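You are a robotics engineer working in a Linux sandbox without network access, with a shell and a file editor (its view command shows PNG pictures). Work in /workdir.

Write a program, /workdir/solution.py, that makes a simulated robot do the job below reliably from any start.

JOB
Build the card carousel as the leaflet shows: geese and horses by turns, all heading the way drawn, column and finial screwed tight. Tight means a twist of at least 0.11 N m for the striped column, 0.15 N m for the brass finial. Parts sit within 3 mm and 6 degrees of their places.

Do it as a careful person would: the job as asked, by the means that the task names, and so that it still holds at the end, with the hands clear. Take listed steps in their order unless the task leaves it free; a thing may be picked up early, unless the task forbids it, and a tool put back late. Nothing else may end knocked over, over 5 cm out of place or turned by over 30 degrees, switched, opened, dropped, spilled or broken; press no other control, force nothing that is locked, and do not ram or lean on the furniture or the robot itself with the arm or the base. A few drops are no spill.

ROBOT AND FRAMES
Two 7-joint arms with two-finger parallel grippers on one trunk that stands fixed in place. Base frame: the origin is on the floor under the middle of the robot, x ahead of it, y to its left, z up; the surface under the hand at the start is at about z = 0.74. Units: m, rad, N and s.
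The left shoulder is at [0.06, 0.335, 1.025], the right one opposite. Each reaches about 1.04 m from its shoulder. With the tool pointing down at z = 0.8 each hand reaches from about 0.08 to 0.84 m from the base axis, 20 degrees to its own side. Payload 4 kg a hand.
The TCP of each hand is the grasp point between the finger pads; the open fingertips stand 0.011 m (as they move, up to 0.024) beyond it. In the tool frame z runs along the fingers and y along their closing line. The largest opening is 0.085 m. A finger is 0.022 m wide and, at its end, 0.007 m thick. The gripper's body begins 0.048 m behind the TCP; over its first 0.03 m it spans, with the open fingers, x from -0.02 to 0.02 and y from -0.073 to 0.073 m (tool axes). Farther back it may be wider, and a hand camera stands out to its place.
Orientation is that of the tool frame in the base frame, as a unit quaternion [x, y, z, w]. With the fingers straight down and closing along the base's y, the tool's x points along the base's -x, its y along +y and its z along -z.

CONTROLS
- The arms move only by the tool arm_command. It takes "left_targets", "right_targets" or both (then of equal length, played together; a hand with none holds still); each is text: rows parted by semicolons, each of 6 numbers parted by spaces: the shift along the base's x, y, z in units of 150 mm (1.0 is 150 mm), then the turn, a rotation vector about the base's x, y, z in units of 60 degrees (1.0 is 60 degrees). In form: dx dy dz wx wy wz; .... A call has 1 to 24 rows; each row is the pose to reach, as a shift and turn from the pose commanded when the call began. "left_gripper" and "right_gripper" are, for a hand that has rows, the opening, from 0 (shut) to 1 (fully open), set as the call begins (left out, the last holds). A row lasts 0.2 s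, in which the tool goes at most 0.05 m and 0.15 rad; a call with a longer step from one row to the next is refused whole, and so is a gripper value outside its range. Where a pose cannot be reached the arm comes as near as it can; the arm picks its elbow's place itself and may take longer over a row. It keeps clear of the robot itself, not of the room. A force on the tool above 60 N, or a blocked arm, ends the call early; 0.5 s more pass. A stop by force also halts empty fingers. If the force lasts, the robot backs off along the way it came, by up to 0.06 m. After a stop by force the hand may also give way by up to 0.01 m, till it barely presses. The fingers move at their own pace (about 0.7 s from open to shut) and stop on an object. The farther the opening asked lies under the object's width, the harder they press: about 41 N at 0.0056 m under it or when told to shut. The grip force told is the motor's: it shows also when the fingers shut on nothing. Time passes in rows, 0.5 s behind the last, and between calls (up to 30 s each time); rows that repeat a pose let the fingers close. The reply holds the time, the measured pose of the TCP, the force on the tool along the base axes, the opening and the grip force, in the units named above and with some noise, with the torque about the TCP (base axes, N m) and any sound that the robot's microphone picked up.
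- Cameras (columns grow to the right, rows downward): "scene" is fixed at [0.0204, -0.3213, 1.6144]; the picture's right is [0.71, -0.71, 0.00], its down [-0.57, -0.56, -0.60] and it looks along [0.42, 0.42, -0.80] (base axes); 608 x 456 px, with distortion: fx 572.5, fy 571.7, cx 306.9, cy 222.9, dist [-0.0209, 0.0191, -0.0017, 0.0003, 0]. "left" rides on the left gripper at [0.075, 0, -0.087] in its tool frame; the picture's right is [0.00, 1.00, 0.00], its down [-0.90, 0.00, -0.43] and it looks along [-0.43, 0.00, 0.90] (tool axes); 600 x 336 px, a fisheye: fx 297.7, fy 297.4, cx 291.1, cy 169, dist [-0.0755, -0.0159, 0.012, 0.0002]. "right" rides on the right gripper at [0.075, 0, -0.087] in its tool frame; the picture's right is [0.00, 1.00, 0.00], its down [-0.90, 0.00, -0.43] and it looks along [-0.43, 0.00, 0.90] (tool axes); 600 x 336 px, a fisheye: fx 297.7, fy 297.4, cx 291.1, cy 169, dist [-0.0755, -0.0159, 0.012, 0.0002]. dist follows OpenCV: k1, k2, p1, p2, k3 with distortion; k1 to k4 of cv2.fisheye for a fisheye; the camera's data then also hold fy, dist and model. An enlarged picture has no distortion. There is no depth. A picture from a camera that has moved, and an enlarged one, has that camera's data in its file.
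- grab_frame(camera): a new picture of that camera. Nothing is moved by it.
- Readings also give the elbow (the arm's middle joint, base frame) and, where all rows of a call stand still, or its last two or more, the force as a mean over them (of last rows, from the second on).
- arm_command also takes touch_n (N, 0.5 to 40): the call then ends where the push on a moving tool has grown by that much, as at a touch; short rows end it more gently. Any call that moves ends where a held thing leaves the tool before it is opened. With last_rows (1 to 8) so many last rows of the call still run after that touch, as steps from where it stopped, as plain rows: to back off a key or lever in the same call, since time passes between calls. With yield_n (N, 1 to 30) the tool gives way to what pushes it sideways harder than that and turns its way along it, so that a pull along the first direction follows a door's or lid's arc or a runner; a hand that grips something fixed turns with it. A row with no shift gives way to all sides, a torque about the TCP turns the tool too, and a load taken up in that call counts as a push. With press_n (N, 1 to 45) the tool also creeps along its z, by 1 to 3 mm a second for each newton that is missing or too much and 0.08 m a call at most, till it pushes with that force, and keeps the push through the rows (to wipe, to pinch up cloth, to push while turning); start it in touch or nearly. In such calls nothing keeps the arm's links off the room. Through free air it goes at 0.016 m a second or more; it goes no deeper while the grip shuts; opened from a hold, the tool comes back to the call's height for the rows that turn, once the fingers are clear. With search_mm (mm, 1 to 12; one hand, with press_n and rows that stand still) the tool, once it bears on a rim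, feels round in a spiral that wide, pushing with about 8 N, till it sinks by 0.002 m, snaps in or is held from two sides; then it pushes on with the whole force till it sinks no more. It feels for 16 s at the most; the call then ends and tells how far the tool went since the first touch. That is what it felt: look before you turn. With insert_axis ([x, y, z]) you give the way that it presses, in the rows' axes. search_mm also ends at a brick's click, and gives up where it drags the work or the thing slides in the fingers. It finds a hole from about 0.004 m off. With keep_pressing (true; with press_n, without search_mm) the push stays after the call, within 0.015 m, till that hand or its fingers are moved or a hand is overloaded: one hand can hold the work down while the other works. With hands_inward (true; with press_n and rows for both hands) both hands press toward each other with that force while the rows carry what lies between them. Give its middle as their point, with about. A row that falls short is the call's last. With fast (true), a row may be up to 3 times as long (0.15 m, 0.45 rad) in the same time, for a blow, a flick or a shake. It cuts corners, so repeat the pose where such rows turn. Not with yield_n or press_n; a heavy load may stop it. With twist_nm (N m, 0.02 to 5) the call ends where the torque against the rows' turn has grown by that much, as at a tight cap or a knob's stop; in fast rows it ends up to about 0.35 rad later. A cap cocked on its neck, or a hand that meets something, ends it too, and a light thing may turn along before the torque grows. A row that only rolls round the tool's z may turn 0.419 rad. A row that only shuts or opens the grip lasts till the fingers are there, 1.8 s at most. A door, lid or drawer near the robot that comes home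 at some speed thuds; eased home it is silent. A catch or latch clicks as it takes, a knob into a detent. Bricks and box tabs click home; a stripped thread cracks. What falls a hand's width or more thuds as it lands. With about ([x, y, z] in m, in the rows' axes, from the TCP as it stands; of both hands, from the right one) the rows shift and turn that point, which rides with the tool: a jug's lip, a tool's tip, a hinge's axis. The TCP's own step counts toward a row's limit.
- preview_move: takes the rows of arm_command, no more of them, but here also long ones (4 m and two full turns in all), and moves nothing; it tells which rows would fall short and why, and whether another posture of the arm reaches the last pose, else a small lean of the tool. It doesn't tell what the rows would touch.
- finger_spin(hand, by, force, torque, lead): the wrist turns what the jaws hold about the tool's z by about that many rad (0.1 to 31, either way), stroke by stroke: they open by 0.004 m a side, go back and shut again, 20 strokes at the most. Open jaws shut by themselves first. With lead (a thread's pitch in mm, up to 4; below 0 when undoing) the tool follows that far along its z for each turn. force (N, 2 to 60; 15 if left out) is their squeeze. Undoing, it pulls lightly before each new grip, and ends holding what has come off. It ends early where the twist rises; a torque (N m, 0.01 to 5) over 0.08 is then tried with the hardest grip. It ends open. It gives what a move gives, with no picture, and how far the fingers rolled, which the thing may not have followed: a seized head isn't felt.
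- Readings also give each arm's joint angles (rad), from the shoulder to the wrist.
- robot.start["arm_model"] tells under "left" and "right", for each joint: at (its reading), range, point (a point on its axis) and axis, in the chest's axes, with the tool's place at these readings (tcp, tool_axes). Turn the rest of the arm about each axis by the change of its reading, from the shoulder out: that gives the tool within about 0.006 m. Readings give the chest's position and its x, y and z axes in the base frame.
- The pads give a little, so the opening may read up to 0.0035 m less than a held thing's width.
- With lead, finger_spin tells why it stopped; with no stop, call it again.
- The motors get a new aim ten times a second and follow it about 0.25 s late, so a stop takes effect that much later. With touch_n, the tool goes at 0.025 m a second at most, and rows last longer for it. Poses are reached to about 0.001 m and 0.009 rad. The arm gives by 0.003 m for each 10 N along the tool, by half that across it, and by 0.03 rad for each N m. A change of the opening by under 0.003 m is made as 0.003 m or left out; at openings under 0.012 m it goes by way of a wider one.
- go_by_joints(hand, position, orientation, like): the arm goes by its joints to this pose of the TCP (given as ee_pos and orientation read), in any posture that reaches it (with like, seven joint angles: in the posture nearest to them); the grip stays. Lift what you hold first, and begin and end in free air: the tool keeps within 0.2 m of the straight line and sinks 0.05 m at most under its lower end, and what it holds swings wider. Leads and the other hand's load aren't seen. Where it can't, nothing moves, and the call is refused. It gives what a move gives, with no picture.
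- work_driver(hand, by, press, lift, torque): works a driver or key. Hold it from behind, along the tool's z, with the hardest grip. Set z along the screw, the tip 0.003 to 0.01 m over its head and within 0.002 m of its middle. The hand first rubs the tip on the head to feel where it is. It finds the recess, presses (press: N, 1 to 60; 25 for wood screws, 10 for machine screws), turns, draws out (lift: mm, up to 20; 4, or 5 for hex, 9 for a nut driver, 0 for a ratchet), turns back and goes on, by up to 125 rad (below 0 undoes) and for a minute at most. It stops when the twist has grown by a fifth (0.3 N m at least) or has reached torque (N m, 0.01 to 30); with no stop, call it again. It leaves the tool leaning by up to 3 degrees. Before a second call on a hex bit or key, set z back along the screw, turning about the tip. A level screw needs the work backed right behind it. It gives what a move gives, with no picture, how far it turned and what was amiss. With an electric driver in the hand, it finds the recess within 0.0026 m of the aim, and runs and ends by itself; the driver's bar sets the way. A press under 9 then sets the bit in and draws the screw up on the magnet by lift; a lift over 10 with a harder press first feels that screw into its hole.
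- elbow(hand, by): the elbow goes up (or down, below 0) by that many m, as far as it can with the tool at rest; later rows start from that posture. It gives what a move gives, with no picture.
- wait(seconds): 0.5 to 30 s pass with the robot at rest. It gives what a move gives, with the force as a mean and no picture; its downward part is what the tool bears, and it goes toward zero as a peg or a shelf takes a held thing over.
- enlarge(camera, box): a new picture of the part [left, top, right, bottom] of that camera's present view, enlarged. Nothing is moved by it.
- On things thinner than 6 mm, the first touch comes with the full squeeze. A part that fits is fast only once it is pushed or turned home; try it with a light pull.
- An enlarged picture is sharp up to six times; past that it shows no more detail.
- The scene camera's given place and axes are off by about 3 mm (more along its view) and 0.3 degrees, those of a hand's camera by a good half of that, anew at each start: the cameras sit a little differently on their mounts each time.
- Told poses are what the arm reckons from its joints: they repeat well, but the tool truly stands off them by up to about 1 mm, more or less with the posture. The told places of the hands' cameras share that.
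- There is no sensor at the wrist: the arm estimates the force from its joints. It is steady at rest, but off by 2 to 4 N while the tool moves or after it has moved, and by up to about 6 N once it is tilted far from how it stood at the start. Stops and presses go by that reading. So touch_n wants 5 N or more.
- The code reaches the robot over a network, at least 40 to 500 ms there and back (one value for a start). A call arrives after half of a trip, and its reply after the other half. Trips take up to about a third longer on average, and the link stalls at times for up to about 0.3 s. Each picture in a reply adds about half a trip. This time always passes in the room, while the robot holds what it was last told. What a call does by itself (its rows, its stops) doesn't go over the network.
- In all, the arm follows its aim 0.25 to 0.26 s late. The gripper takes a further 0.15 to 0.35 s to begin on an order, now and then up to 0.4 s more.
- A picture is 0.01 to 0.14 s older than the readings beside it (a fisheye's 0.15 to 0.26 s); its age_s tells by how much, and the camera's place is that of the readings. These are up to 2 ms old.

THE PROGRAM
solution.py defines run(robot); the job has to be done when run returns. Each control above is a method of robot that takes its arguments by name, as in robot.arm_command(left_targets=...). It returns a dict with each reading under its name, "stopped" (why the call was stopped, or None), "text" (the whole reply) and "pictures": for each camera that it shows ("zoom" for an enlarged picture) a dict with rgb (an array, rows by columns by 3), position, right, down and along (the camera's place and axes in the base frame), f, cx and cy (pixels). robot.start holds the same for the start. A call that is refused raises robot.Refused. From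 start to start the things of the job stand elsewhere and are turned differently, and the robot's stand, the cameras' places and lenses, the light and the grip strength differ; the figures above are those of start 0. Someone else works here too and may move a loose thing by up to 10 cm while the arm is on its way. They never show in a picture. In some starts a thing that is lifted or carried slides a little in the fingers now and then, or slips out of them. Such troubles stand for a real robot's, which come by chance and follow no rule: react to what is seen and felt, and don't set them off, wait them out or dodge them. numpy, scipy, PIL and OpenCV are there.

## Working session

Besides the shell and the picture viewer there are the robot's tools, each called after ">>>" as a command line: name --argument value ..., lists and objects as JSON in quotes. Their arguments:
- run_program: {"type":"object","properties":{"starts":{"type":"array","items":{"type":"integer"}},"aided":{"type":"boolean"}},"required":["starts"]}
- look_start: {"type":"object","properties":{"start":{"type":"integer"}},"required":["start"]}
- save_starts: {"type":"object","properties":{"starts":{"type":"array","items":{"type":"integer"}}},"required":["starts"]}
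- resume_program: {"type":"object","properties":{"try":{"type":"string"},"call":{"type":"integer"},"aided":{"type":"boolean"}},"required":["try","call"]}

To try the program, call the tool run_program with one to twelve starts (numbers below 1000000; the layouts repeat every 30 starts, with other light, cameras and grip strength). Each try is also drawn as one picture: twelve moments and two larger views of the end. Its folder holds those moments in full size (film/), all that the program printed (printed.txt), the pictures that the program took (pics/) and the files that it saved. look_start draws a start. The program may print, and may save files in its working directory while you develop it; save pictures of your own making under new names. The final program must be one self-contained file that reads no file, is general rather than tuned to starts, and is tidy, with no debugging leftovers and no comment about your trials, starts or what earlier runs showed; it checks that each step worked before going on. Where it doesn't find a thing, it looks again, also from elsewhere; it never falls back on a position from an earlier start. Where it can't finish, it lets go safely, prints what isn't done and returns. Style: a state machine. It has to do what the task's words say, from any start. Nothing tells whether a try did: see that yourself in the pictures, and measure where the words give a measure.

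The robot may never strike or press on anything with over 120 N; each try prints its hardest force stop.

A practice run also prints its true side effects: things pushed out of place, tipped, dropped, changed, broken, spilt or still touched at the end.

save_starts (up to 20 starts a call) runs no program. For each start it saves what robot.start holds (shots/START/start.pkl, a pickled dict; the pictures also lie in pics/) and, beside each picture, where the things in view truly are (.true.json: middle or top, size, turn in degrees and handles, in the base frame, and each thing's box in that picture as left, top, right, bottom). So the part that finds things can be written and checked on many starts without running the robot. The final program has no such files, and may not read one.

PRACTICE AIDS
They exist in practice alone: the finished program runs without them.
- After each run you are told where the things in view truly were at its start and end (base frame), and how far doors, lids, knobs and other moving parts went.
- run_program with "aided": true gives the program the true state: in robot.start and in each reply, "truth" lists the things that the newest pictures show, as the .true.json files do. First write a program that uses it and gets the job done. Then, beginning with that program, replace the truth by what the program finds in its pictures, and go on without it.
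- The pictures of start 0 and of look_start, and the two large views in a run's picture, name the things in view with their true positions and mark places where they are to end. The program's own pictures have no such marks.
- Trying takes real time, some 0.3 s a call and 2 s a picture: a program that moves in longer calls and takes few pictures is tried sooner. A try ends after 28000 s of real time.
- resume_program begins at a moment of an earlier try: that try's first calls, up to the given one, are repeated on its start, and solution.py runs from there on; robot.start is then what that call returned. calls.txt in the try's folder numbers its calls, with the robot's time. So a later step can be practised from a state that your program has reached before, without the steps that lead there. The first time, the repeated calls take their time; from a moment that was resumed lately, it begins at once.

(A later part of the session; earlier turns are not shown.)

```bash
cd /workdir && cat src/40_plan.py src/45_eyes.py
```

```text
# ---------------------------------------------------------------- plans

HOVER = 25 * MM


def cheapest(options, further_cost, confirm, tries=40):
    """Of options (cost, ...), the one whose cost plus its further cost is least and that is confirmed, or None.

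    Further costs are worked out only as far as is needed, and so many options are put to the test at the most.
    """
    heap = [(cost, k, False, option) for k, (cost, *option) in enumerate(options)]
    heapify(heap)
    while heap and heap[0][0] < np.inf and tries:
        cost, k, complete, option = heappop(heap)
        if not complete:
            heappush(heap, (cost + further_cost(*option), k, True, option))
        elif confirm(*option):
            return (cost, *option)
        tries -= complete
    return None


def tightness(gap, least, easy):
    """The cost of passing something at this distance."""
    return np.inf if gap < least else 2 * max(0.0, (easy - gap) / (easy - least)) ** 2


def detour(hand, pose):
    return 0.5 * np.linalg.norm(pose.p - hand.pose.p, axis=-1) + 0.04 * turn_between(pose, hand.pose)


def over(tool, opening, top, margin=HOVER):
    """The tool's pose drawn back from a thing with this top, till the fingers are above it by the margin."""
    lowest = tool.point(np.concatenate(finger_surfaces(opening)))[:, 2].min()
    return tool.shifted((top + margin - lowest) * way_out(tool))


class Pilot:
    """Moves the hands through free air, one at a time and with the other one out of the way."""

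    def __init__(self, hands, room):
        self.hands, self.room = hands, room

    def other(self, hand):
        return self.hands[hand is self.hands[0]]

    def bulk(self, hand):
        """Points on the hand and on what it holds, in the tool's axes."""
        points, load = hand_surface(round(hand.width, 3)), self.room.load_of(hand)
        return np.concatenate([points, load.pose(Pose()).point(load.part.kind.surface)]) if load else points

    def reaches(self, hand, pose, *onward):
        """Whether the arm gets to this pose, and from there straight to the onward ones."""
        self.park(self.other(hand))
        return any(hand.can_follow(hand.way(hand.pose, pose, straighten=share), *onward) for share in (0, 1))

    def travel(self, hand, goal):
        self.park(self.other(hand))
        self.go(hand, goal)

    def park(self, hand):
        if np.linalg.norm(hand.pose.p - hand.rest.p) > 10 * MM:
            self.go(hand, hand.rest)

    def go(self, hand, goal):
        """Up, across and down to the goal, as low and as straight as is clear and within reach."""
        start, points = hand.pose, self.bulk(hand)
        aside = heading(bearing(goal.p - start.p) + np.pi / 2)
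        bows = [(0.0, 0 * EZ, 0), (0.2, 0 * EZ, 1), (0.5, 0.08 * EZ, 1), (0.9, 0.16 * EZ, 1)]
        bows += [(0.2 + 4 * abs(k), k * aside, 0.5) for k in (-0.2, -0.1, 0.1, 0.2)]
        options = [(4 * rise + cost, *(Pose(at_height(p.p, max(p.p[2], min(start.p[2], goal.p[2]) + rise)), p.R)
                                       for p in (start, goal)), bow, straighten)
                   for rise in np.arange(0, 0.3, 0.02) for cost, bow, straighten in bows]

        def further_cost(*option):
            way = hand.way(*option)
            effort = hand.effort(way, 1.3).max()
            clear = effort < np.inf and all(
                pose.point(points)[:, 2].min() > MAT_Z + 10 * MM and self.room.gap(pose.point(points)) > 14 * MM
                for pose in [way[0]] + thinned(way, 0.02, 0.1))
            return 0.3 * effort if clear else np.inf

        choice = cheapest(options, further_cost, lambda *option: hand.can_follow(hand.way(*option), goal))
        if not choice:
            raise Trouble(f"no clear way for the {hand.side} hand")
        way = hand.way(*choice[1:])
        if way.p[0, 2] > start.p[2] + 0.1 * MM:
            hand.move(way[0])
            way = hand.way(hand.pose, *choice[2:])
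        hand.follow(way)
        if way.p[-1, 2] > goal.p[2] + 0.1 * MM:
            hand.move(goal)


class Planner:
    """Chooses hands, grips, places and viewpoints that the arms reach with room to spare."""

    def __init__(self, pilot):
        self.pilot, self.hands, self.room = pilot, pilot.hands, pilot.room
        self.random = np.random.default_rng(0)
        self.doubt = 0.0  # how readily the cheapest choice is passed over

    def choose(self, options, further_cost, confirm):
        return cheapest([(cost - self.doubt * self.random.gumbel(), *option) for cost, *option in options],
                        further_cost, confirm)

    def access(self, part, pose, grip):
        """The cost of bringing an open hand down to a part at this pose, and away again."""
        on_axis_of_carousel = level_distance(pose.p, self.room.carousel.p) < 10 * MM
        without = [part] + (self.room.mounted() if on_axis_of_carousel else [])
        tool = pose @ grip.tool
        points = tool.point(hand_surface(grip.opening))
        if self.room.over_floor(points) < 0:
            return np.inf
        return tightness(min(self.room.gap(points + rise * way_out(tool), without) for rise in (0, 0.03, 0.06)),
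                         2 * MM, 14 * MM)

    def place(self, hand, part, grip, places, previews=40):
        """The best of the places (cost, pose) for a part that is held like this, as (cost, pose)."""
        tools = Pose.stack([pose for _, pose in places]) @ grip.tool
        rise = np.clip(part.kind.mouth + 40 * MM - places[0][1].p[2], 0.1 if part.kind in FIGURES else 0.05, 0.1) * EZ
        effort = np.maximum(hand.effort(tools), hand.effort(tools.shifted(rise)))

        def confirm(pose):
            return not previews or self.pilot.reaches(hand, pose.shifted(rise) @ grip.tool, pose @ grip.tool)

        return cheapest([(cost + e, pose) for (cost, pose), e in zip(places, effort)],
                        lambda pose: self.access(part, pose, grip), confirm, max(previews, 1))

    def transfer(self, part, places):
        """The best way to take a part to one of the places, as (cost, hand, grip); None if there is none."""
        def further_cost(hand, grip):
            cost = self.access(part, part.pose, grip)
            place = cost < np.inf and self.place(hand, part, grip, places, previews=0)
            return cost + place[0] if place else np.inf

        def confirm(hand, grip):
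            tool = part.pose @ grip.tool
            return (self.pilot.reaches(hand, over(tool, grip.opening, part.top, 2 * HOVER), tool)
                    and self.place(hand, part, grip, places, previews=3))

        choices = part.kind.lying_grips if part.lying else part.kind.grips
        if not places or not choices:
            return None
        tools, options = Pose.stack([part.pose @ grip.tool for grip in choices]), []
        for hand in self.hands:
            costs = np.maximum(hand.effort(tools), hand.effort(tools.shifted(0.08 * EZ))) + 0.3 * detour(hand, tools)
            options += [(cost + grip.dislike, hand, grip) for cost, grip in zip(costs, choices)]
        return self.choose(options, further_cost, confirm)

    def way_stations(self, part):
        """Places on the mat for a part that cannot go to its seat in one grip: upright, or else laid handily."""
        if part.kind.foot:
            return []
        spots = self.room.free_spots(part, part.kind.radius + 30 * MM)[:14]
        places = [(0.02 * k, Pose(spot).spun(yaw)) for k, spot in enumerate(spots) for yaw in degrees(0, 360, 20)]
        if part.lying:
            steep = LAID.inverse() @ Pose(part.kind.middle[2] * EX, tool_axes(0, -45 * DEG))
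            for spot in self.room.free_spots(part, part.kind.size + 20 * MM)[:8]:
                for pose in part.kind.lying(30 * DEG, (MAT_Z,)):
                    pose = pose.shifted(at_height(spot, 0))
                    places.append((2.5 + min(hand.effort(pose @ steep) for hand in self.hands), pose))
        return places

    def turning(self, parts, angle):
        """The best way to turn one of these mounted parts about the carousel's axis, as (cost, hand, part, grip)."""
        def poses(part, grip):
            tool = part.pose @ grip.tool
            arc = [tool.turned(a * EZ, self.room.carousel.p) for a in np.linspace(0, angle, 9)]
            return [over(tool, grip.opening, part.top)] + arc

        return self.choose([(grip.dislike + hand.effort(Pose.stack(poses(part, grip))).max(), hand, part, grip)
                            for hand in self.hands for part in parts for grip in part.kind.grips],
                           lambda hand, part, grip: self.access(part, part.pose, grip),
                           lambda hand, part, grip: self.pilot.reaches(hand, *poses(part, grip)))

    def viewpoint(self, hands, target, size, part=None, unlike=None, yaws=degrees(0, 360, 15), tilts=(-15, 0, 12, 25)):
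        """The best hand and pose from which to look at the target point, as (cost, hand, pose).

        It suits the part, if one is given, and differs well from the view given as unlike.
        """
        def further_cost(hand, pose):
            sight_line = line((pose @ CAMERA).p, target, 24)[:-2, 0]
            in_the_way = part and self.room.gap(sight_line, [part]) < 8 * MM
            return tightness(self.room.gap(pose.point(self.pilot.bulk(hand))), 15 * MM, 30 * MM) + (1.0 if in_the_way else 0.0)

        sight = CAMERA.R @ unit([0, -0.14, 1])
        poses = [Pose(target, tool_axes(yaw, tilt * DEG)) @ Pose(-CAMERA.p - (size + 0.16 + farther) * sight)
                 for yaw in yaws for tilt in tilts for farther in (0, 0.05)]
        stacked = Pose.stack(poses)
        costs = 2 * np.linalg.norm(stacked.p - target, axis=1)
        if part:
            _, across, along = np.abs((stacked.R @ sight) @ part.pose.R).T
            costs += 6 * np.maximum(0, along - np.cos(28 * DEG)) ** 0.5
            if part.kind.period == 2 * np.pi:
                costs += (2 if unlike else 4) * np.maximum(0, 0.6 - across)
        if unlike:
            costs += 30 * np.maximum(0, (stacked.R @ sight) @ unit(target - unlike.eye) - np.cos(35 * DEG))
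        return self.choose([(cost, hand, pose) for hand in hands
                            for cost, pose in zip(costs + hand.effort(stacked) + detour(hand, stacked), poses)],
                           further_cost, self.pilot.reaches)

    def sighting(self, axes, target):
        """A pose from which the target point is seen past the load, with these axes if that can be."""
        hand, points = self.room.load.hand, self.pilot.bulk(self.room.load.hand)
        ahead, aside = (0.03, 0.45) if self.room.load.part.kind.radius > 40 * MM else (-0.12, 0.25)
        poses = [Pose(target, axes).spun(yaw) @ Pose(-CAMERA.p - distance * sight) for yaw in degrees(-90, 91, 30)
                 for sight in unit([(ahead, aside, 1), (ahead, -aside, 1)]) for distance in np.arange(0.13, 0.36, 0.015)]
        stacked = Pose.stack(poses)
        costs = (hand.effort(stacked) + 0.3 * detour(hand, stacked) + 1.5 * turn_between(stacked, Pose(R=axes))
                 + 8 * np.linalg.norm((stacked @ CAMERA).p - target, axis=1))
        return self.choose(zip(costs, poses), lambda pose: tightness(self.room.gap(pose.point(points)), 18 * MM, 25 * MM),
                           lambda pose: self.pilot.reaches(hand, pose))

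    def station(self, hand, camera, tilt):
        """A pose with the camera at this point, turned as nearly away from the robot as the arm likes."""
        options = [(0.15 * a ** 2, Pose(camera, tool_axes(np.pi + a, tilt)) @ Pose(-CAMERA.p)) for a in degrees(-60, 61, 15)]
        return cheapest(options, hand.effort, lambda pose: self.pilot.reaches(hand, pose))


# ---------------------------------------------------------------- looking

SURVEY_STATIONS = [(0.42, 0.17, 0), (0.42, 0.17, -25), (0.58, 0.17, -30), (0.50, 0.36, -25)]  # x, |y|, tilt
SEEN, WELL_SEEN = 0.45, 0.7  # shares of an outline that have an edge on them


class Eyes:
    """Looks with the hands' cameras, and keeps up to date where things are thought to be."""

    def __init__(self, planner):
        self.planner, self.pilot, self.hands, self.room = planner, planner.pilot, planner.hands, planner.room
        self.surveys = 0
        self.views = []  # of the last survey, each with the hand that took it

    def overlook(self):
        """Takes whole pictures of the table with the free hands, each time from other places."""
        free = [hand for hand in self.hands if not self.room.load_of(hand)]
        elsewhere = 0.04 * min(self.surveys, 1) * heading(2.4 * self.surveys)
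        self.surveys, self.views = self.surveys + 1, []
        for hand in free:
            sides = (hand.sense,) if len(free) == 2 else (hand.sense, -0.5 * hand.sense)
            for x, y, tilt in [(x, side * y, tilt) for side in sides for x, y, tilt in SURVEY_STATIONS]:
                choice = self.planner.station(hand, elsewhere + [x, y, 1.12], tilt * DEG)
                if choice:
                    self.pilot.travel(hand, choice[1])
                    if hand.width < FULL_OPENING - 3 * MM:
                        hand.grip(FULL_OPENING)
                    self.views.append((hand, hand.glance()))

    def read_views(self, next_part):
        if not self.views:
            raise Trouble("no hand gets a view of the table")
        casts = {hand: colour_cast([view for other, view in self.views if other is hand]) for hand in dict(self.views)}
        for hand, view in self.views:
            view.set_mount(hand.mount_error)
        self.room.read(Survey([view for _, view in self.views], [casts[hand] for hand, _ in self.views]), next_part)

    def calibrate(self, hand):
        """Looks at the base from all sides, to learn how the camera sits on this hand."""
        base, views, poses = self.room.parts[0], [], []
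        top = base.pose.point(BASE_HEIGHT * EZ)
        around = bearing(top - SHOULDER[hand.side]) + hand.sense * degrees(40, 321, 56)
        for yaw, tilts in zip(around, 3 * [(0, -15), (25, 12, 0)]):
            choice = self.planner.viewpoint([hand], top, 0.05, yaws=yaw + degrees(-20, 21, 10), tilts=tilts)
            if choice:
                self.pilot.travel(hand, choice[2])
                views.append(hand.look(top, BASE_RADIUS + 12 * MM))
                pose, support = find(views[-1:], base_shape, base.pose, leeway(9, 9, 7, (0.6, 0.6, 0)))
                if support < SEEN:
                    raise Trouble("the base is not where it was seen")
                poses.append(pose)
        if len(views) < 3:
            raise Trouble(f"the {hand.side} hand cannot look at the base from enough sides")
        self.room.move_carousel(Pose(at_height(hand.calibrate(views, base_shape, poses, MAT_Z).p, 0)))

    def from_two_sides(self, part, size):
        """Enlarged pictures of all within this size about a part's middle; a mounted one's carousel is measured too."""
        hands, views = self.hands, []
        while len(views) < 2:
            choice = self.planner.viewpoint(hands, part.middle, size, part, views and views[0])
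            if not choice:
                raise Trouble(f"no hand can look at the {part.kind.name}")
            _, hand, pose = choice
            self.pilot.travel(hand, pose)
            if part.mounted and not views:
                self.locate_carousel(hand)
            hands = [hand]
            views.append(hand.look(part.middle, size + (8 if part.mounted else 20) * MM))
        return views

    @staticmethod
    def fit_freely(views, kind, pose, support):
        """From the best fit of a part as it ought to stand, the same or a clearly better one in any attitude."""
        spans = leeway(4, 4, 5, (8, 8, 6 if kind.period else 0))
        free, free_support = find(views, kind.shape, pose, spans, pose @ Pose(kind.middle))
        return (free, free_support) if free_support > support + 0.08 else (pose, support)

    def examine(self, part):
        """Measures a loose part that has been spotted; returns whether it is there."""
        kind, views = part.kind, self.from_two_sides(part, part.kind.size)
        fits = []
        for guess, spans in kind.guesses(part.pose):
            fits.append(find(views, kind.shape, guess, spans, guess @ Pose(kind.middle)))
            if fits[-1][1] > WELL_SEEN:
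                break
        pose, support = self.fit_freely(views, kind, *max(fits, key=lambda found: found[1]))
        if support > SEEN:
            part.pose = pose
        return support > SEEN

    def inspect(self, part):
        """Where a mounted part truly is; None if it is not seen near its seat."""
        kind, views = part.kind, self.from_two_sides(part, part.kind.size)
        lean = 6 if kind.foot else 0
        spans = leeway(2, 2, 0, (lean, lean if kind is FLAG else 0, 6 if kind.period else 0))
        pose, support = self.fit_freely(views, kind, *find(views, kind.shape, part.pose, spans, part.pose @ Pose(5 * MM * EZ)))
        return pose if support > 0.35 else None

    def doubtful_figures(self):
        """The mounted figures that are not plainly seen to stand upright."""
        views = self.from_two_sides(self.room.mounted(COLUMN)[0], BASE_RADIUS + 10 * MM)
        fits = {part: find(views, part.kind.shape, part.pose, leeway(1, 1, 0, (6, 0, 0)), part.pose @ Pose(5 * MM * EZ))
                for part in self.room.mounted(*FIGURES)}
        return [part for part, (pose, support) in fits.items() if support < 0.4 or pose.lean > UPRIGHT]

    def last_look(self, hand, part):
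        """Measures once more where a part is, from right above it.

        Of a flat part that is seen edge on, only the place and heading of its plane are measured.
        """
        kind, view = part.kind, hand.look(part.middle, part.kind.size + 12 * MM)
        frame = Pose(part.middle).spun(bearing(hand.pose.R[:, 1]) - np.pi / 2)
        spans = leeway(0 if kind.foot else 5, 5, 0, (0, 0, 4 if kind.period or part.lying else 0))
        pose, support = find([view], kind.shape, part.pose, spans, frame)
        if support < SEEN:
            raise Trouble(f"the {kind.name} is not where it was seen")
        part.pose = pose

    def look_past_load(self, hand, point, radius):
        view, load = hand.look(point, radius), self.room.load_of(hand)
        if load:
            view.blind(load.pose(view.tool).point(load.part.kind.surface))
        return view

    def locate_carousel(self, hand):
        """Measures where the carousel stands and how its deck is turned."""
        widest = self.room.widest()
        disc = self.room.carousel.shifted(widest.seat * EZ)
        view = self.look_past_load(hand, disc.point(10 * MM * EZ), CANOPY_RADIUS + 15 * MM)
        pose, support = find([view], self.room.carousel_shape(), disc, leeway(9, 9, 0, (0, 0, 29 if widest is DECK else 0)))
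        if support < 0.25:
            raise Trouble("the carousel is not where it was seen")
        self.room.move_carousel(pose.shifted(-widest.seat * EZ))

    def sight(self, mouth):
        """Looks past the load at the carousel; mouth is where the load must go in, in the carousel's frame."""
        room, load = self.room, self.room.load
        choice = self.planner.sighting((room.carousel @ mouth @ load.grip.tool).R, at_height(room.carousel.p, mouth.p[2]))
        if not choice:
            raise Trouble(f"the carousel cannot be seen past the {load.part.kind.name}")
        self.pilot.travel(load.hand, choice[1])
        self.locate_carousel(load.hand)
        if load.part.kind not in FIGURES:
            if not self.measure_mouth(self.look_past_load(load.hand, room.carousel.point(mouth.p), 20 * MM), mouth, 3):
                raise Trouble(f"the place for the {load.part.kind.name} is not seen")

    def measure_mouth(self, view, mouth, span):
        """Corrects the carousel's place by the shaft's tip, hole or slot that the load must meet, if that is seen."""
        due = self.room.carousel @ mouth
        pose, support = find([view], self.room.load.part.kind.socket, due, leeway(span, span))
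        if support > 0.5:
            self.room.move_carousel(self.room.carousel.shifted(pose.p - due.p))
        return support > 0.5

    def measure_foot(self, mouth):
        """Measures the foot of a slim load and the mouth below it, in one picture."""
        load = self.room.load
        kind, view = load.part.kind, load.hand.look(load.pose().p - 8 * MM * EZ, 25 * MM)
        self.measure_mouth(view, mouth, 1.6)
        self.note_load(view, *find([view], kind.foot, load.pose(view.tool), leeway(12, 2.5), blank=kind.beyond_foot))

    def measure_load(self):
        """Measures how the load sits in the fingers."""
        load = self.room.load
        kind, view = load.part.kind, load.hand.look(load.pose().point(load.part.kind.middle), load.part.kind.size + 10 * MM)
        pads = view.tool @ Pose(10 * MM * EZ)
        found = find([view], kind.shape, load.pose(view.tool), leeway(4, 0.8, 2, (0.6, 3, 0)), pads)
        if found[1] < WELL_SEEN:
            slid = find([view], kind.shape, load.pose(view.tool), leeway(8, 0.8, 10, (0.6, 15, 0)), pads)
            found = slid if slid[1] > found[1] + 0.08 else found
        self.note_load(view, *found)

    def note_load(self, view, pose, support):
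        if support < 0.3:
            raise Trouble(f"the {self.room.load.part.kind.name} is not seen in the fingers")
        self.room.load.place_at(pose, view.tool)
```

```bash
cd /workdir && cat src/50_job.py; cat tools/devhook.py tools/sol.sh tools/build.sh tools/lg.sh tools/st.sh tools/off.py
```

```text
# ---------------------------------------------------------------- the job

class State(Enum):
    SURVEY = auto()
    CALIBRATE = auto()
    FIND = auto()
    PICK = auto()
    RELAY = auto()
    MOUNT = auto()
    SCREW = auto()
    CHECK = auto()
    STRAIGHTEN = auto()
    TURN_DECK = auto()
    REVIEW = auto()
    RECOVER = auto()
    FINISH = auto()
    DONE = auto()


PROBES = millimetres((0, 0, 0), (0, 0, 0), (1.8, 0, 0), (-1.8, 0, 0), (0, 1.3, 0), (0, -1.3, 0), (3.5, 0, 0), (-3.5, 0, 0))
STROKE, SNUG, PRESS = 190 * DEG, 8 * DEG, 6.0
TROUBLES_PER_STEP, RELAYS_PER_STEP, STRAIGHTENINGS_PER_PART = 6, 5, 3


class Job:
    def __init__(self, robot):
        self.link = Link(robot)
        self.hands = [Hand(self.link, side) for side in ("left", "right")]
        self.room = Room()
        self.pilot = Pilot(self.hands, self.room)
        self.planner = Planner(self.pilot)
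        self.eyes = Eyes(self.planner)
        self.calibrated = self.reviewed = False
        self.part = None  # the part of this step, once it is chosen
        self.troubles, self.relays, self.misses, self.straightenings = Counter(), Counter(), Counter(), Counter()
        self.state = State.SURVEY

    @property
    def step(self):
        return len(STEPS) - len(self.room.to_do())

    def run(self):
        while self.state is not State.DONE:
            self.planner.doubt = 0.04 * self.troubles[self.step]
            try:
                self.state = getattr(self, self.state.name.lower())()
            except Trouble as trouble:
                print(f"{self.state.name}: {trouble}")
                self.troubles[self.step] += 1
                self.state = State.RECOVER if self.troubles[self.step] < TROUBLES_PER_STEP else State.FINISH

    def pending(self):
        """The state in which the job goes on."""
        if not self.calibrated:
            return State.CALIBRATE
        if self.room.load:
            return State.RELAY if self.room.load.source.lean > 45 * DEG else State.MOUNT
        self.part = self.part or next((part for part in self.room.mounted() if not part.checked), None)
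        if self.part and self.part.mounted:
            return State.SCREW if self.part.kind.twist and not self.part.tight else State.CHECK
        if not self.room.to_do():
            return State.FINISH
        return State.REVIEW if self.room.to_do()[0] is CANOPY and not self.reviewed else State.FIND

    # ------------------------------------------------------------ states

    def survey(self):
        """Looks over the whole table."""
        self.eyes.overlook()
        self.eyes.read_views(self.part)
        return self.pending()

    def calibrate(self):
        """Learns how each camera sits on its hand, and reads the survey anew with that."""
        for hand in self.hands:
            self.eyes.calibrate(hand)
        self.calibrated, self.room.mat, self.room.holders = True, None, []
        self.eyes.read_views(self.part)
        return State.FIND

    def find(self):
        """Takes a close look where the survey has spotted the next part, until it is found."""
        kind, room = self.room.to_do()[0], self.room
        spotted = [part for part in room.loose(kind) if part.pose]
        if spotted and self.part not in spotted:
            self.part = min(spotted, key=lambda part: level_distance(part.pose.p, room.carousel.p))
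        while spotted and self.part.pose:
            if self.eyes.examine(self.part):
                room.leads = []
                return State.PICK
            self.part.pose = room.leads.pop(0) if room.leads else None
        raise Trouble(f"the {kind.name} is not in sight")

    def pick(self):
        """Takes the part with a grip that also suits its seat, or else a place on the way there."""
        part, kind = self.part, self.part.kind
        direct = not part.lying and self.planner.transfer(part, self.room.seats(kind))
        plan = direct or self.planner.transfer(part, self.planner.way_stations(part))
        if not plan and kind in FIGURES and self.planner.transfer(part, [(0.0, part.pose)]):
            return State.TURN_DECK
        if not plan:
            raise Trouble(f"no hand can get at the {kind.name}")
        _, hand, grip = plan
        self.reach_for(hand, part, grip)
        self.take_hold(hand, grip)
        self.room.load = Load(hand, part, grip, part.pose)
        closing = hand.pose.R[:, 1]
        self.room.load.place_at(part.pose.shifted(dot(hand.pose.p - part.middle, closing) * closing))
        on_shaft = kind not in FIGURES and level_distance(part.pose.p, self.room.carousel.p) < 10 * MM
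        self.rise(hand, (HOVER + (kind.mouth - part.pose.p[2] if on_shaft else 0)) * EZ, 4 * MM)
        return State.MOUNT if direct else State.RELAY

    def relay(self):
        """Sets the part down so that the next grip is a better one."""
        load = self.room.load
        self.relays[self.step] += 1
        choice = self.planner.place(load.hand, load.part, load.grip, self.planner.way_stations(load.part) + [(5.0, load.source)])
        if not choice or self.relays[self.step] > RELAYS_PER_STEP:
            raise Trouble(f"the {load.part.kind.name} cannot be brought to its seat")
        self.set_down(choice[1])
        return State.FIND

    def mount(self):
        """Puts the part in the hand onto the carousel."""
        room, load = self.room, self.room.load
        hand, kind = load.hand, load.part.kind
        choice = self.planner.place(hand, load.part, load.grip, room.seats(kind))
        if not choice:
            return State.RELAY
        seat = room.carousel.inverse() @ choice[1]
        mouth, rest = (Pose(at_height(seat.p, z), seat.R) for z in (kind.mouth, kind.seat + kind.thread))
        self.eyes.sight(mouth)
        self.pilot.travel(hand, room.carousel @ mouth.shifted(HOVER * EZ) @ load.grip.tool)
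        if kind.foot:
            self.eyes.measure_foot(mouth)
        else:
            self.eyes.measure_load()
        self.line_up(room.carousel @ mouth @ Pose(PROBES[self.misses[load.part] % len(PROBES)]))
        foot = self.lower_to(rest.p[2], lightly=kind in FIGURES)
        if foot.p[2] < (mouth.p[2] + rest.p[2]) / 2:
            room.add_to_carousel(load.part, room.carousel @ rest)
            self.let_go()
            return self.pending()
        load.place_at(Pose(at_height(foot.p, kind.mouth), foot.R))  # it bears on the rim, which tells its true height
        self.rise(hand, HOVER * EZ, 4 * MM)
        self.misses[load.part] += 1
        if self.misses[load.part] % 4 == 0:
            raise Trouble(f"the {kind.name} does not go into its seat")
        return State.MOUNT

    def screw(self):
        """Turns the part clockwise, stroke by stroke, until it is tight."""
        part, kind = self.part, self.part.kind
        choice = self.planner.turning([part], -STROKE - SNUG)
        if not choice:
            raise Trouble(f"no hand can turn the {kind.name}")
        _, hand, _, grip = choice
        self.reach_for(hand, part, grip)
        start, twists = part.pose @ grip.tool, [0.0]
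        for _ in range(16):
            twists.append(self.stroke(hand, grip, running_free=twists[-1] < 0.07))
            if twists[-1] > 2 * kind.twist + 0.05 or min(twists[-2:]) > kind.twist + 0.02:
                part.pose, part.tight = Pose(at_height(part.pose.p, kind.seat), part.pose.R), True
                self.clear_of(hand, part)
                return State.CHECK
            hand.roll((start.yaw - hand.pose.yaw + 10 * DEG) % (2 * np.pi) - 10 * DEG, 0.4)
            hand.move(start)
        raise Trouble(f"the {kind.name} does not get tight")

    def check(self):
        """Looks whether the part sits in its place."""
        part = self.part
        pose = self.eyes.inspect(part)
        if not pose or np.linalg.norm(pose.p - part.pose.p) > 2.5 * MM or pose.lean > 5.5 * DEG:
            part.pose, part.mounted = (part.pose, True) if part.tight else (pose or part.pose, False)
            raise Trouble(f"the {part.kind.name} does not sit in its place")
        if part.kind in FIGURES and pose.lean > UPRIGHT and self.straightenings[part] < STRAIGHTENINGS_PER_PART:
            return State.STRAIGHTEN
        part.checked, self.part = True, None
        return self.pending()

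    def straighten(self):
        """Pinches a figure that leans in its slot, which draws it upright."""
        self.straightenings[self.part] += 1
        self.lead_round([self.part], 0.0)
        return State.CHECK

    def turn_deck(self):
        """Turns the deck by one of its figures, to bring the free seats within reach."""
        self.relays[self.step] += 1
        if self.relays[self.step] > RELAYS_PER_STEP or not self.lead_round(self.room.mounted(*FIGURES), 45 * DEG):
            raise Trouble(f"no seat for the {self.part.kind.name} is within reach")
        return State.FIND

    def review(self):
        """Looks at all figures once more, before the canopy covers them."""
        for part in self.eyes.doubtful_figures():
            part.checked = False
        self.reviewed = True
        return self.pending()

    def recover(self):
        """Frees the hands, and has everything looked at anew."""
        load = self.room.load
        if load and not load.hand.holds(load.grip):
            load.part.pose, self.room.load = load.pose(), None
        for hand in self.hands:
            hand.settle()
            if hand.pose.p[2] < 1.0:
                if not self.room.load_of(hand) and hand.reading("grasp_force") > 5:
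                    hand.grip(hand.width + 12 * MM)
                hand.shift(min(0.1, 1.02 - hand.pose.p[2]) * way_out(hand.pose), 0.012)
                hand.settle()
        return State.SURVEY

    def finish(self):
        """Puts down what is still held, clears the hands and tells what is not done."""
        undone = [kind.name for kind in self.room.to_do()]
        letting_go = [self.recover, self.give_back, self.drop_gently] if undone else []
        for action in letting_go + [partial(self.pilot.park, hand) for hand in self.hands]:
            try:
                action()
            except Trouble as trouble:
                print(f"FINISH: {trouble}")
        print("Not done: " + ", ".join(undone) if undone else "The carousel is built.")
        return State.DONE

    # ------------------------------------------------------------ handling

    @staticmethod
    def rise(hand, by, step):
        stopped = hand.shift(by, step)
        if stopped:
            raise Trouble(f"the {hand.side} hand was stopped on its way up: {stopped}")

    def clear_of(self, hand, part):
        self.rise(hand, over(hand.pose, hand.width, part.top).p - hand.pose.p, 0.012)

    def reach_for(self, hand, part, grip):
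        """Brings the open fingers round the part, after a last look from above."""
        self.pilot.travel(hand, over(part.pose @ grip.tool, grip.opening, part.top))
        hand.grip(grip.opening)
        self.eyes.last_look(hand, part)
        self.descend(hand, part, grip)

    @staticmethod
    def descend(hand, part, grip):
        goal = part.pose @ grip.tool
        if abs(hand.width - grip.opening) > 2 * MM:
            hand.grip(grip.opening)
        hand.move(over(goal, grip.opening, part.top, 6 * MM))
        if hand.shift(goal.p - hand.pose.p, 4 * MM, touch_n=10):
            raise Trouble(f"the fingers met something on their way down to the {part.kind.name}")

    def take_hold(self, hand, grip):
        hand.grip(0.0)
        if not hand.holds(grip):
            raise Trouble(f"the fingers did not close on the {self.part.kind.name}")

    def lead_round(self, figures, angle):
        """Pinches one of these figures upright and leads it round by the angle; returns whether one was in reach."""
        choice = self.planner.turning(figures, angle)
        if choice:
            _, hand, figure, grip = choice
            grip = replace(grip, opening=grip.opening + 7 * MM)
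            self.pilot.travel(hand, over(figure.pose @ grip.tool, grip.opening, figure.top))
            self.eyes.locate_carousel(hand)
            self.descend(hand, figure, grip)
            self.take_hold(hand, grip)
            if angle:
                hand.roll(angle, 0.04, about=at_height(self.room.carousel.p - hand.pose.p, 0).tolist())
                self.room.move_carousel(self.room.carousel.spun(angle))
            hand.grip(grip.opening)
            self.clear_of(hand, figure)
        return bool(choice)

    def line_up(self, mouth):
        """Brings the load's foot down to just above this pose, correcting its way as it goes."""
        load = self.room.load
        for _ in range(7):
            foot = load.pose(load.hand.glance().tool)
            off, height = at_height(mouth.p - foot.p, 0), foot.p[2] - mouth.p[2]
            if height < 4.5 * MM and np.linalg.norm(off) < 0.6 * MM:
                return
            askew = turn_vector(mouth.R @ foot.R.T)
            askew = askew if np.linalg.norm(askew) > 0.7 * DEG else np.zeros(3)
            move = off + ((2.5 if 4.5 * MM < height < 12 * MM else 8) * MM - height) * EZ
            row = np.append(move - np.cross(askew, foot.p - load.hand.pose.p), askew)
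            if load.hand.send([row * k / 4 for k in (1, 2, 3, 4, 4)], touch_n=9):
                return

    def lower_to(self, z, lightly=False):
        """Lowers the load's foot to this height, or until it bears on something; returns the load's pose.

        Lightly, it ends a hair above that height: a push off the axis would rock the deck.
        """
        load, aim = self.room.load, z + (0.6 if lightly else -4) * MM
        for force in (6, 8):
            load.hand.shift((aim - load.pose().p[2]) * EZ, 1.3 * MM, touch_n=force)
            if not load.hand.holds(load.grip):
                raise Trouble(f"the {load.part.kind.name} has left the fingers")
            if load.pose().p[2] < z + 2 * MM:
                break
        return load.pose()

    def stroke(self, hand, grip, running_free):
        """Grips, turns clockwise and lets go; returns the twist that the fingers bore at the end.

        Pressing down keeps the base from turning along. A stop by twist turns the hand back a little,
        so a short slow turn follows it. A part that no longer runs free gets only that short turn.
        """
        self.take_hold(hand, grip)
        if not running_free or hand.roll(-STROKE, 0.16, press_n=PRESS, twist_nm=0.25):
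            hand.roll(-SNUG, 0.04, press_n=PRESS)
        loaded = hand.reading("ft_torque")[2]
        hand.grip(grip.opening)
        return loaded - hand.reading("ft_torque")[2]

    def let_go(self):
        load, self.room.load = self.room.load, None
        load.hand.grip(load.grip.opening)
        self.clear_of(load.hand, load.part)

    def set_down(self, place):
        load = self.room.load
        self.pilot.travel(load.hand, place.shifted(HOVER * EZ) @ load.grip.tool)
        if not load.part.kind.foot:
            self.eyes.measure_load()
        self.line_up(place.shifted((TAB_LENGTH if load.part.kind.foot else 3 * MM) * EZ))
        self.lower_to(place.p[2])
        load.part.pose = place
        self.let_go()

    def give_back(self):
        if self.room.load:
            self.set_down(self.room.load.source)

    def drop_gently(self):
        """Lowers a load that could not be given back onto whatever is below it, and lets go."""
        load = self.room.load
        if load:
            load.hand.settle()
            load.hand.shift(-self.room.over_floor(load.pose().point(load.part.kind.surface)) * EZ, 4 * MM, touch_n=6)
            load.part.pose = load.pose()
            self.let_go()


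def run(robot):
    Job(robot).run()
# development wrapper: logs, overlays, resume.
import sys,os,pickle,time,glob,io
sys.path.insert(0,'/workdir/tools')
import lib
from lib import *
np.set_printoptions(precision=1,suppress=True,linewidth=200)
KINDS={k.name:k for k in [BASE]+STEPS}
G=dict(n=0,calls=0,job=None,truth={},t0=time.time(),pics=True,stop=None,previews=0,after=None)
def log(*a):
    with open('log.txt','a') as f: print('[%d %.0fs]'%(G['calls'],time.time()-G['t0']),*a,file=f)
class P(pickle.Pickler):
    def persistent_id(s,o):
        if isinstance(o,Kind): return ('kind',o.name)
        if G['job'] is not None and o is G['job'].link.robot: return ('robot',0)
class U(pickle.Unpickler):
    def persistent_load(s,i): return KINDS[i[1]] if i[0]=='kind' else s.robot
def load(path,robot=None):
    u=U(open(path,'rb')); u.robot=robot; return u.load()
def dump(o,path): P(open(path,'wb')).dump(o)
def draw(v,shape,pose):
    im=np.nan_to_num(getattr(v,'raw',v.rgb)).astype(float); im[np.isnan(v.rgb[...,0])]*=[.6,.6,1.5]
    im=(255*(im.clip(0,255)/255)**.75).astype(np.uint8)[...,::-1].copy()
    for u in v.project(seen_outline(shape,pose,v)[:,0]): cv2.circle(im,tuple(int(x) for x in np.round(u*8).clip(-1e5,1e5)),9,(255,0,255),-1,cv2.LINE_AA,3)
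    return im
def freeze(view):
    v=View.__new__(View); v.__dict__.update(view.__dict__); v.nan=np.packbits(np.isnan(v.rgb[...,0])); v.rgb=None; v.raw=cv2.imencode('.png',v.raw)[1]; return v
def truth_of(kind,near):
    T=[t for t in G.get('last',[]) if t['name'].split()[-1]==kind.name]
    return min(T,key=lambda t:np.linalg.norm(np.array(t['centre'])-near)) if T else None
def tstr(kind,pose):
    m=pose.point(kind.middle); t=truth_of(kind,m)
    return '' if not t else 'TRUE d%s tilt %s yaw %s (est lean %.1f yaw %.0f)'%(((np.array(t['centre'])-m)*1000).round(),t['tilt'],t['yaw'],pose.lean/DEG,pose.yaw/DEG)
def cur():
    j=G['job']; return j.part.kind if j.part else (j.room.to_do()+[FLAG])[0]
def install():
    call0,view0,find0=Link.call,View.__init__,lib.find
    def vinit(s,*a): view0(s,*a); s.raw=s.rgb.astype(np.uint8)
    def find(views,shape,guess,spans,frame=None,blank=None):
        p,s=find0(views,shape,guess,spans,frame,blank); G['n']+=1; who=sys._getframe(1).f_code.co_name.replace('<dictcomp>','review'); f=guess
        kind=cur(); name='f%03d_%s_%s'%(G['n'],kind.name,who)
        log('  ',name,'sup %.2f'%s,'p',p.p*1000,'loc',(p.p-f.p)@f.R*1000,'rot',turn_vector(f.R.T@p.R)/DEG,tstr(kind,p) if shape is kind.shape or shape is kind.foot else '')
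        if G['pics']:
            cv2.imwrite(name+'.jpg',np.hstack([draw(v,shape,p) for v in views]),[1,88])
            if who!='fit_freely': pickle.dump(([freeze(v) for v in views],f,p,spans,frame,G.get('last')),open(name+'.pkl','wb'))
        return p,s
    def call(s,control,**a):
        if control!='preview_move': G['calls']+=1
        else: G['previews']+=1
        r=call0(s,control,**a); j=G['job']
        if control=='preview_move':
            if 'fall short' in r['text']: log('      preview',sys._getframe(2).f_code.co_name,[l[:150] for l in r['text'].split('\n') if 'fall short' in l])
            return r
        if r.get('pictures'): G['last']=r.get('truth') or []
        for t in r.get('truth') or []: G['truth'].setdefault(t['name'],[]).append((G['calls'],t))
        side='left' if 'left_targets' in a else 'right' if 'right_targets' in a else a.get('hand')
        opts={k:v for k,v in a.items() if 'targets' not in k and k not in('position','orientation','like')}
        extra=[l for l in r['text'].split('\n') if l and not l.startswith(('t:','left_','right_','chest','left joints','right joints','stopped'))] if side else []
        if side and (opts or r['stopped'] or extra):
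            log('     ',side[0],opts,'p',np.array(r[side+'_ee_pos'])*1000,'F',np.array(r[side+'_ft_force']),'Tz %.2f'%r[side+'_ft_torque'][2],'w %.1f g %.0f'%(r[side+'_width']*1000,r[side+'_grasp_force']),(r['stopped'] or '')[:90],[e[:140] for e in extra] or '',[(t['name'][-6:],t['yaw']) for t in r.get('truth') or [] if t['name'][-4:] in('nial','base','lumn')] if j.state is State.SCREW else '')
        if control=='grab_frame' and j.room.load and j.room.load.hand.side==a['camera']:
            ld=j.room.load; v=View(r['pictures'][a['camera']],ld.hand.mount_error)
            log('      glance foot',(ld.pose(v.tool).p*1000).round(2).tolist())
        if G['after']: G['after'](j,control,a,r)
        return r
    lib.find,Link.call,View.__init__=find,call,vinit
    for st in State:
        if st is State.DONE: continue
        def wrapped(s,f=getattr(Job,st.name.lower()),st=st):
            if s.state is not st: return f(s)
            log('==',st.name,cur().name,s.step,'t=%.0f'%s.link.readings['t'],'previews',G['previews'])
            if st in (State.FIND,State.FINISH) and s.step and G['truth']:
                T=[t for L in G['truth'].values() for c,t in L if c>G['calls']-8]; T={(t['name'],round(bearing(np.array(t['centre'])-s.room.carousel.p)*3/np.pi+.01)*(t['name'][9:12]!='dec')):t for t in T}
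                log('   truth',[(t['name'][9:12],round(t['centre'][2]*1000),t['tilt']) for t in T.values() if t['name'][9:12] in('goo','hor','dec') and level_distance(t['centre'],s.room.carousel.p)<.07])
            if G['stop'] and G['stop'](s): return State.DONE
            views=s.eyes.views; s.eyes.views=[] if s.calibrated else views; rd=s.link.readings; s.link.readings=None
            G['dump']=(G['calls'],G['previews'])
            dump(s,'state_%04d.pkl'%(G['calls']+G['previews'])); s.eyes.views=views; s.link.readings=rd
            try: return f(s)
            except Trouble as t: log('!! TROUBLE',t); raise
        setattr(Job,st.name.lower(),wrapped)
    rv=Eyes.read_views
    def read_views(s,*a):
        j=G['job']
        if G['pics']: pickle.dump([(h.side,v.raw,{k:x for k,x in v.__dict__.items() if k not in('rgb','raw')}) for h,v in s.views],open('views%d.pkl'%s.surveys,'wb'))
        if sum(j.troubles.values()):
            T={(t['name'],tuple(t['centre'])):t for L in G['truth'].values() for c,t in L if c>G['calls']-26}; pickle.dump(list(T.values()),open('truth%d.pkl'%s.surveys,'wb'))
            log('   TRUTH',[(t['centre'],t['yaw'],t['tilt']) for t in T.values() if t['name'].endswith(cur().name)])
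        rv(s,*a); log('   mat',s.room.mat.p*1000,round(s.room.mat.yaw/DEG),'leaflet',s.room.leaflet.p*1000,round(s.room.leaflet.yaw/DEG),'; '.join('%s %s'%(p.kind.name,(p.middle*1000).round() if p.pose else None) for p in s.room.parts if not p.mounted or p.kind is BASE))
    Eyes.read_views=read_views
    tr=Planner.transfer
    def transfer(s,part,places):
        r=tr(s,part,places)
        if r: t=part.pose@r[2].tool; log('   plan %.2f w%.0f o%.0f'%(r[0],r[2].width*1000,r[2].opening*1000),r[1].side,'z',t.R[:,2].round(2).tolist(),'x',t.R[:,0].round(2).tolist())
        return r
    Planner.transfer=transfer
install()
def make(robot,state=None):
    G.update(n=0,calls=0,previews=0,truth={},t0=time.time())
    if state:
        job=load(state,robot); job.link.readings=robot.start; G['calls']=int(state[-8:-4])
    else: job=Job(robot)
    G['job']=job
    if 't' not in robot.start or 'left_ee_pos' not in robot.start: job.link.call('wait',seconds=0.5)
    return job
def run(robot,state=None): make(robot,state).run()
#!/bin/bash
# sol.sh [state.pkl] [stop expr] [statement on job j]  -> dev stub
cd /workdir; bash tools/build.sh
S=${1:+\'/workdir/runs/$1\'}
cat > solution.py <<F
import sys; sys.path.insert(0,'/workdir/tools')
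import devhook
from lib import *
def run(robot):
    devhook.G['stop']=lambda j: ${2:-sum(j.troubles.values())>0}
    j=devhook.make(robot,${S:-None})
    ${3:-pass}
    j.run()
F
#!/bin/bash
# build.sh -> lib.py (all of src/)
cd /workdir; cat src/*.py > tools/lib.py; python3 -c "import sys; sys.path.insert(0,'tools'); import lib"
#!/bin/bash
# lg.sh run [from-line] : short log
grep -v "^$" /workdir/runs/$1*/log.txt | sed -e 's/  */ /g; s/\[ /[/g; s/stopped in row/STOP row/; s/_gripper//; s/\([0-9]\.[0-9][0-9][0-9]\)[0-9]*/\1/g' | tail -n +${2:-1} | cut -c1-${3:-200}
#!/bin/bash
# st.sh RUN : one block per start: troubles and last state
cd /workdir/runs
for r in $(ls -d $1* | sort -V); do echo "$r: $(grep '==' $r/log.txt | tail -1) | $(grep ' truth ' $r/log.txt | tail -1 | grep -o ', [0-9]*)' | tr -d ',) ' | tr '\n' ' ')"; grep -E '!!|TRUTH|DROP' $r/log.txt | sed 's/; the commanded.*//; s/stopped in row//; s/  */ /g; s/^/    /' | cut -c1-${2:-200}; done
# offline helpers without hooks
import sys,glob,pickle,time,os; sys.path.insert(0,'/workdir/tools'); os.chdir('/workdir')
import lib
from lib import *
np.set_printoptions(precision=1,suppress=True,linewidth=200)
KINDS={k.name:k for k in [BASE]+STEPS}
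def thaw(v):
    v.raw=cv2.imdecode(v.raw,1); v.rgb=v.raw.astype(np.float32)
    v.rgb[np.unpackbits(v.nan)[:v.rgb[...,0].size].reshape(v.rgb.shape[:2])>0]=np.nan; return v
def unpack(path):
    v,f,p=pickle.load(open(path,'rb'))[:3]; return ([thaw(x) for x in v] if isinstance(v,list) else thaw(v)),f,p
def overlay(v,shape,*poses):
    im=np.nan_to_num(getattr(v,'raw',v.rgb)).astype(float); im[np.isnan(v.rgb[...,0])]*=[.6,.6,1.5]
    im=(255*(im.clip(0,255)/255)**.75).astype(np.uint8)[...,::-1].copy()
    for pose,c in zip(poses,[(255,0,255),(0,255,255),(255,255,0)]):
        for u in v.project(seen_outline(shape,pose,v)[:,0]): cv2.circle(im,tuple(int(x) for x in np.round(u*8).clip(-1e5,1e5)),10,c,-1,cv2.LINE_AA,3)
    return im
def sheet(ims,cols,size,path='/workdir/out/a.png'):
    ims=[cv2.resize(i,(size,size*i.shape[0]//i.shape[1]),interpolation=cv2.INTER_AREA) for i in ims]; ims+=[np.zeros_like(ims[0])]*(-len(ims)%cols)
    cv2.imwrite(path,np.vstack([np.hstack(ims[k:k+cols]) for k in range(0,len(ims),cols)]))
```

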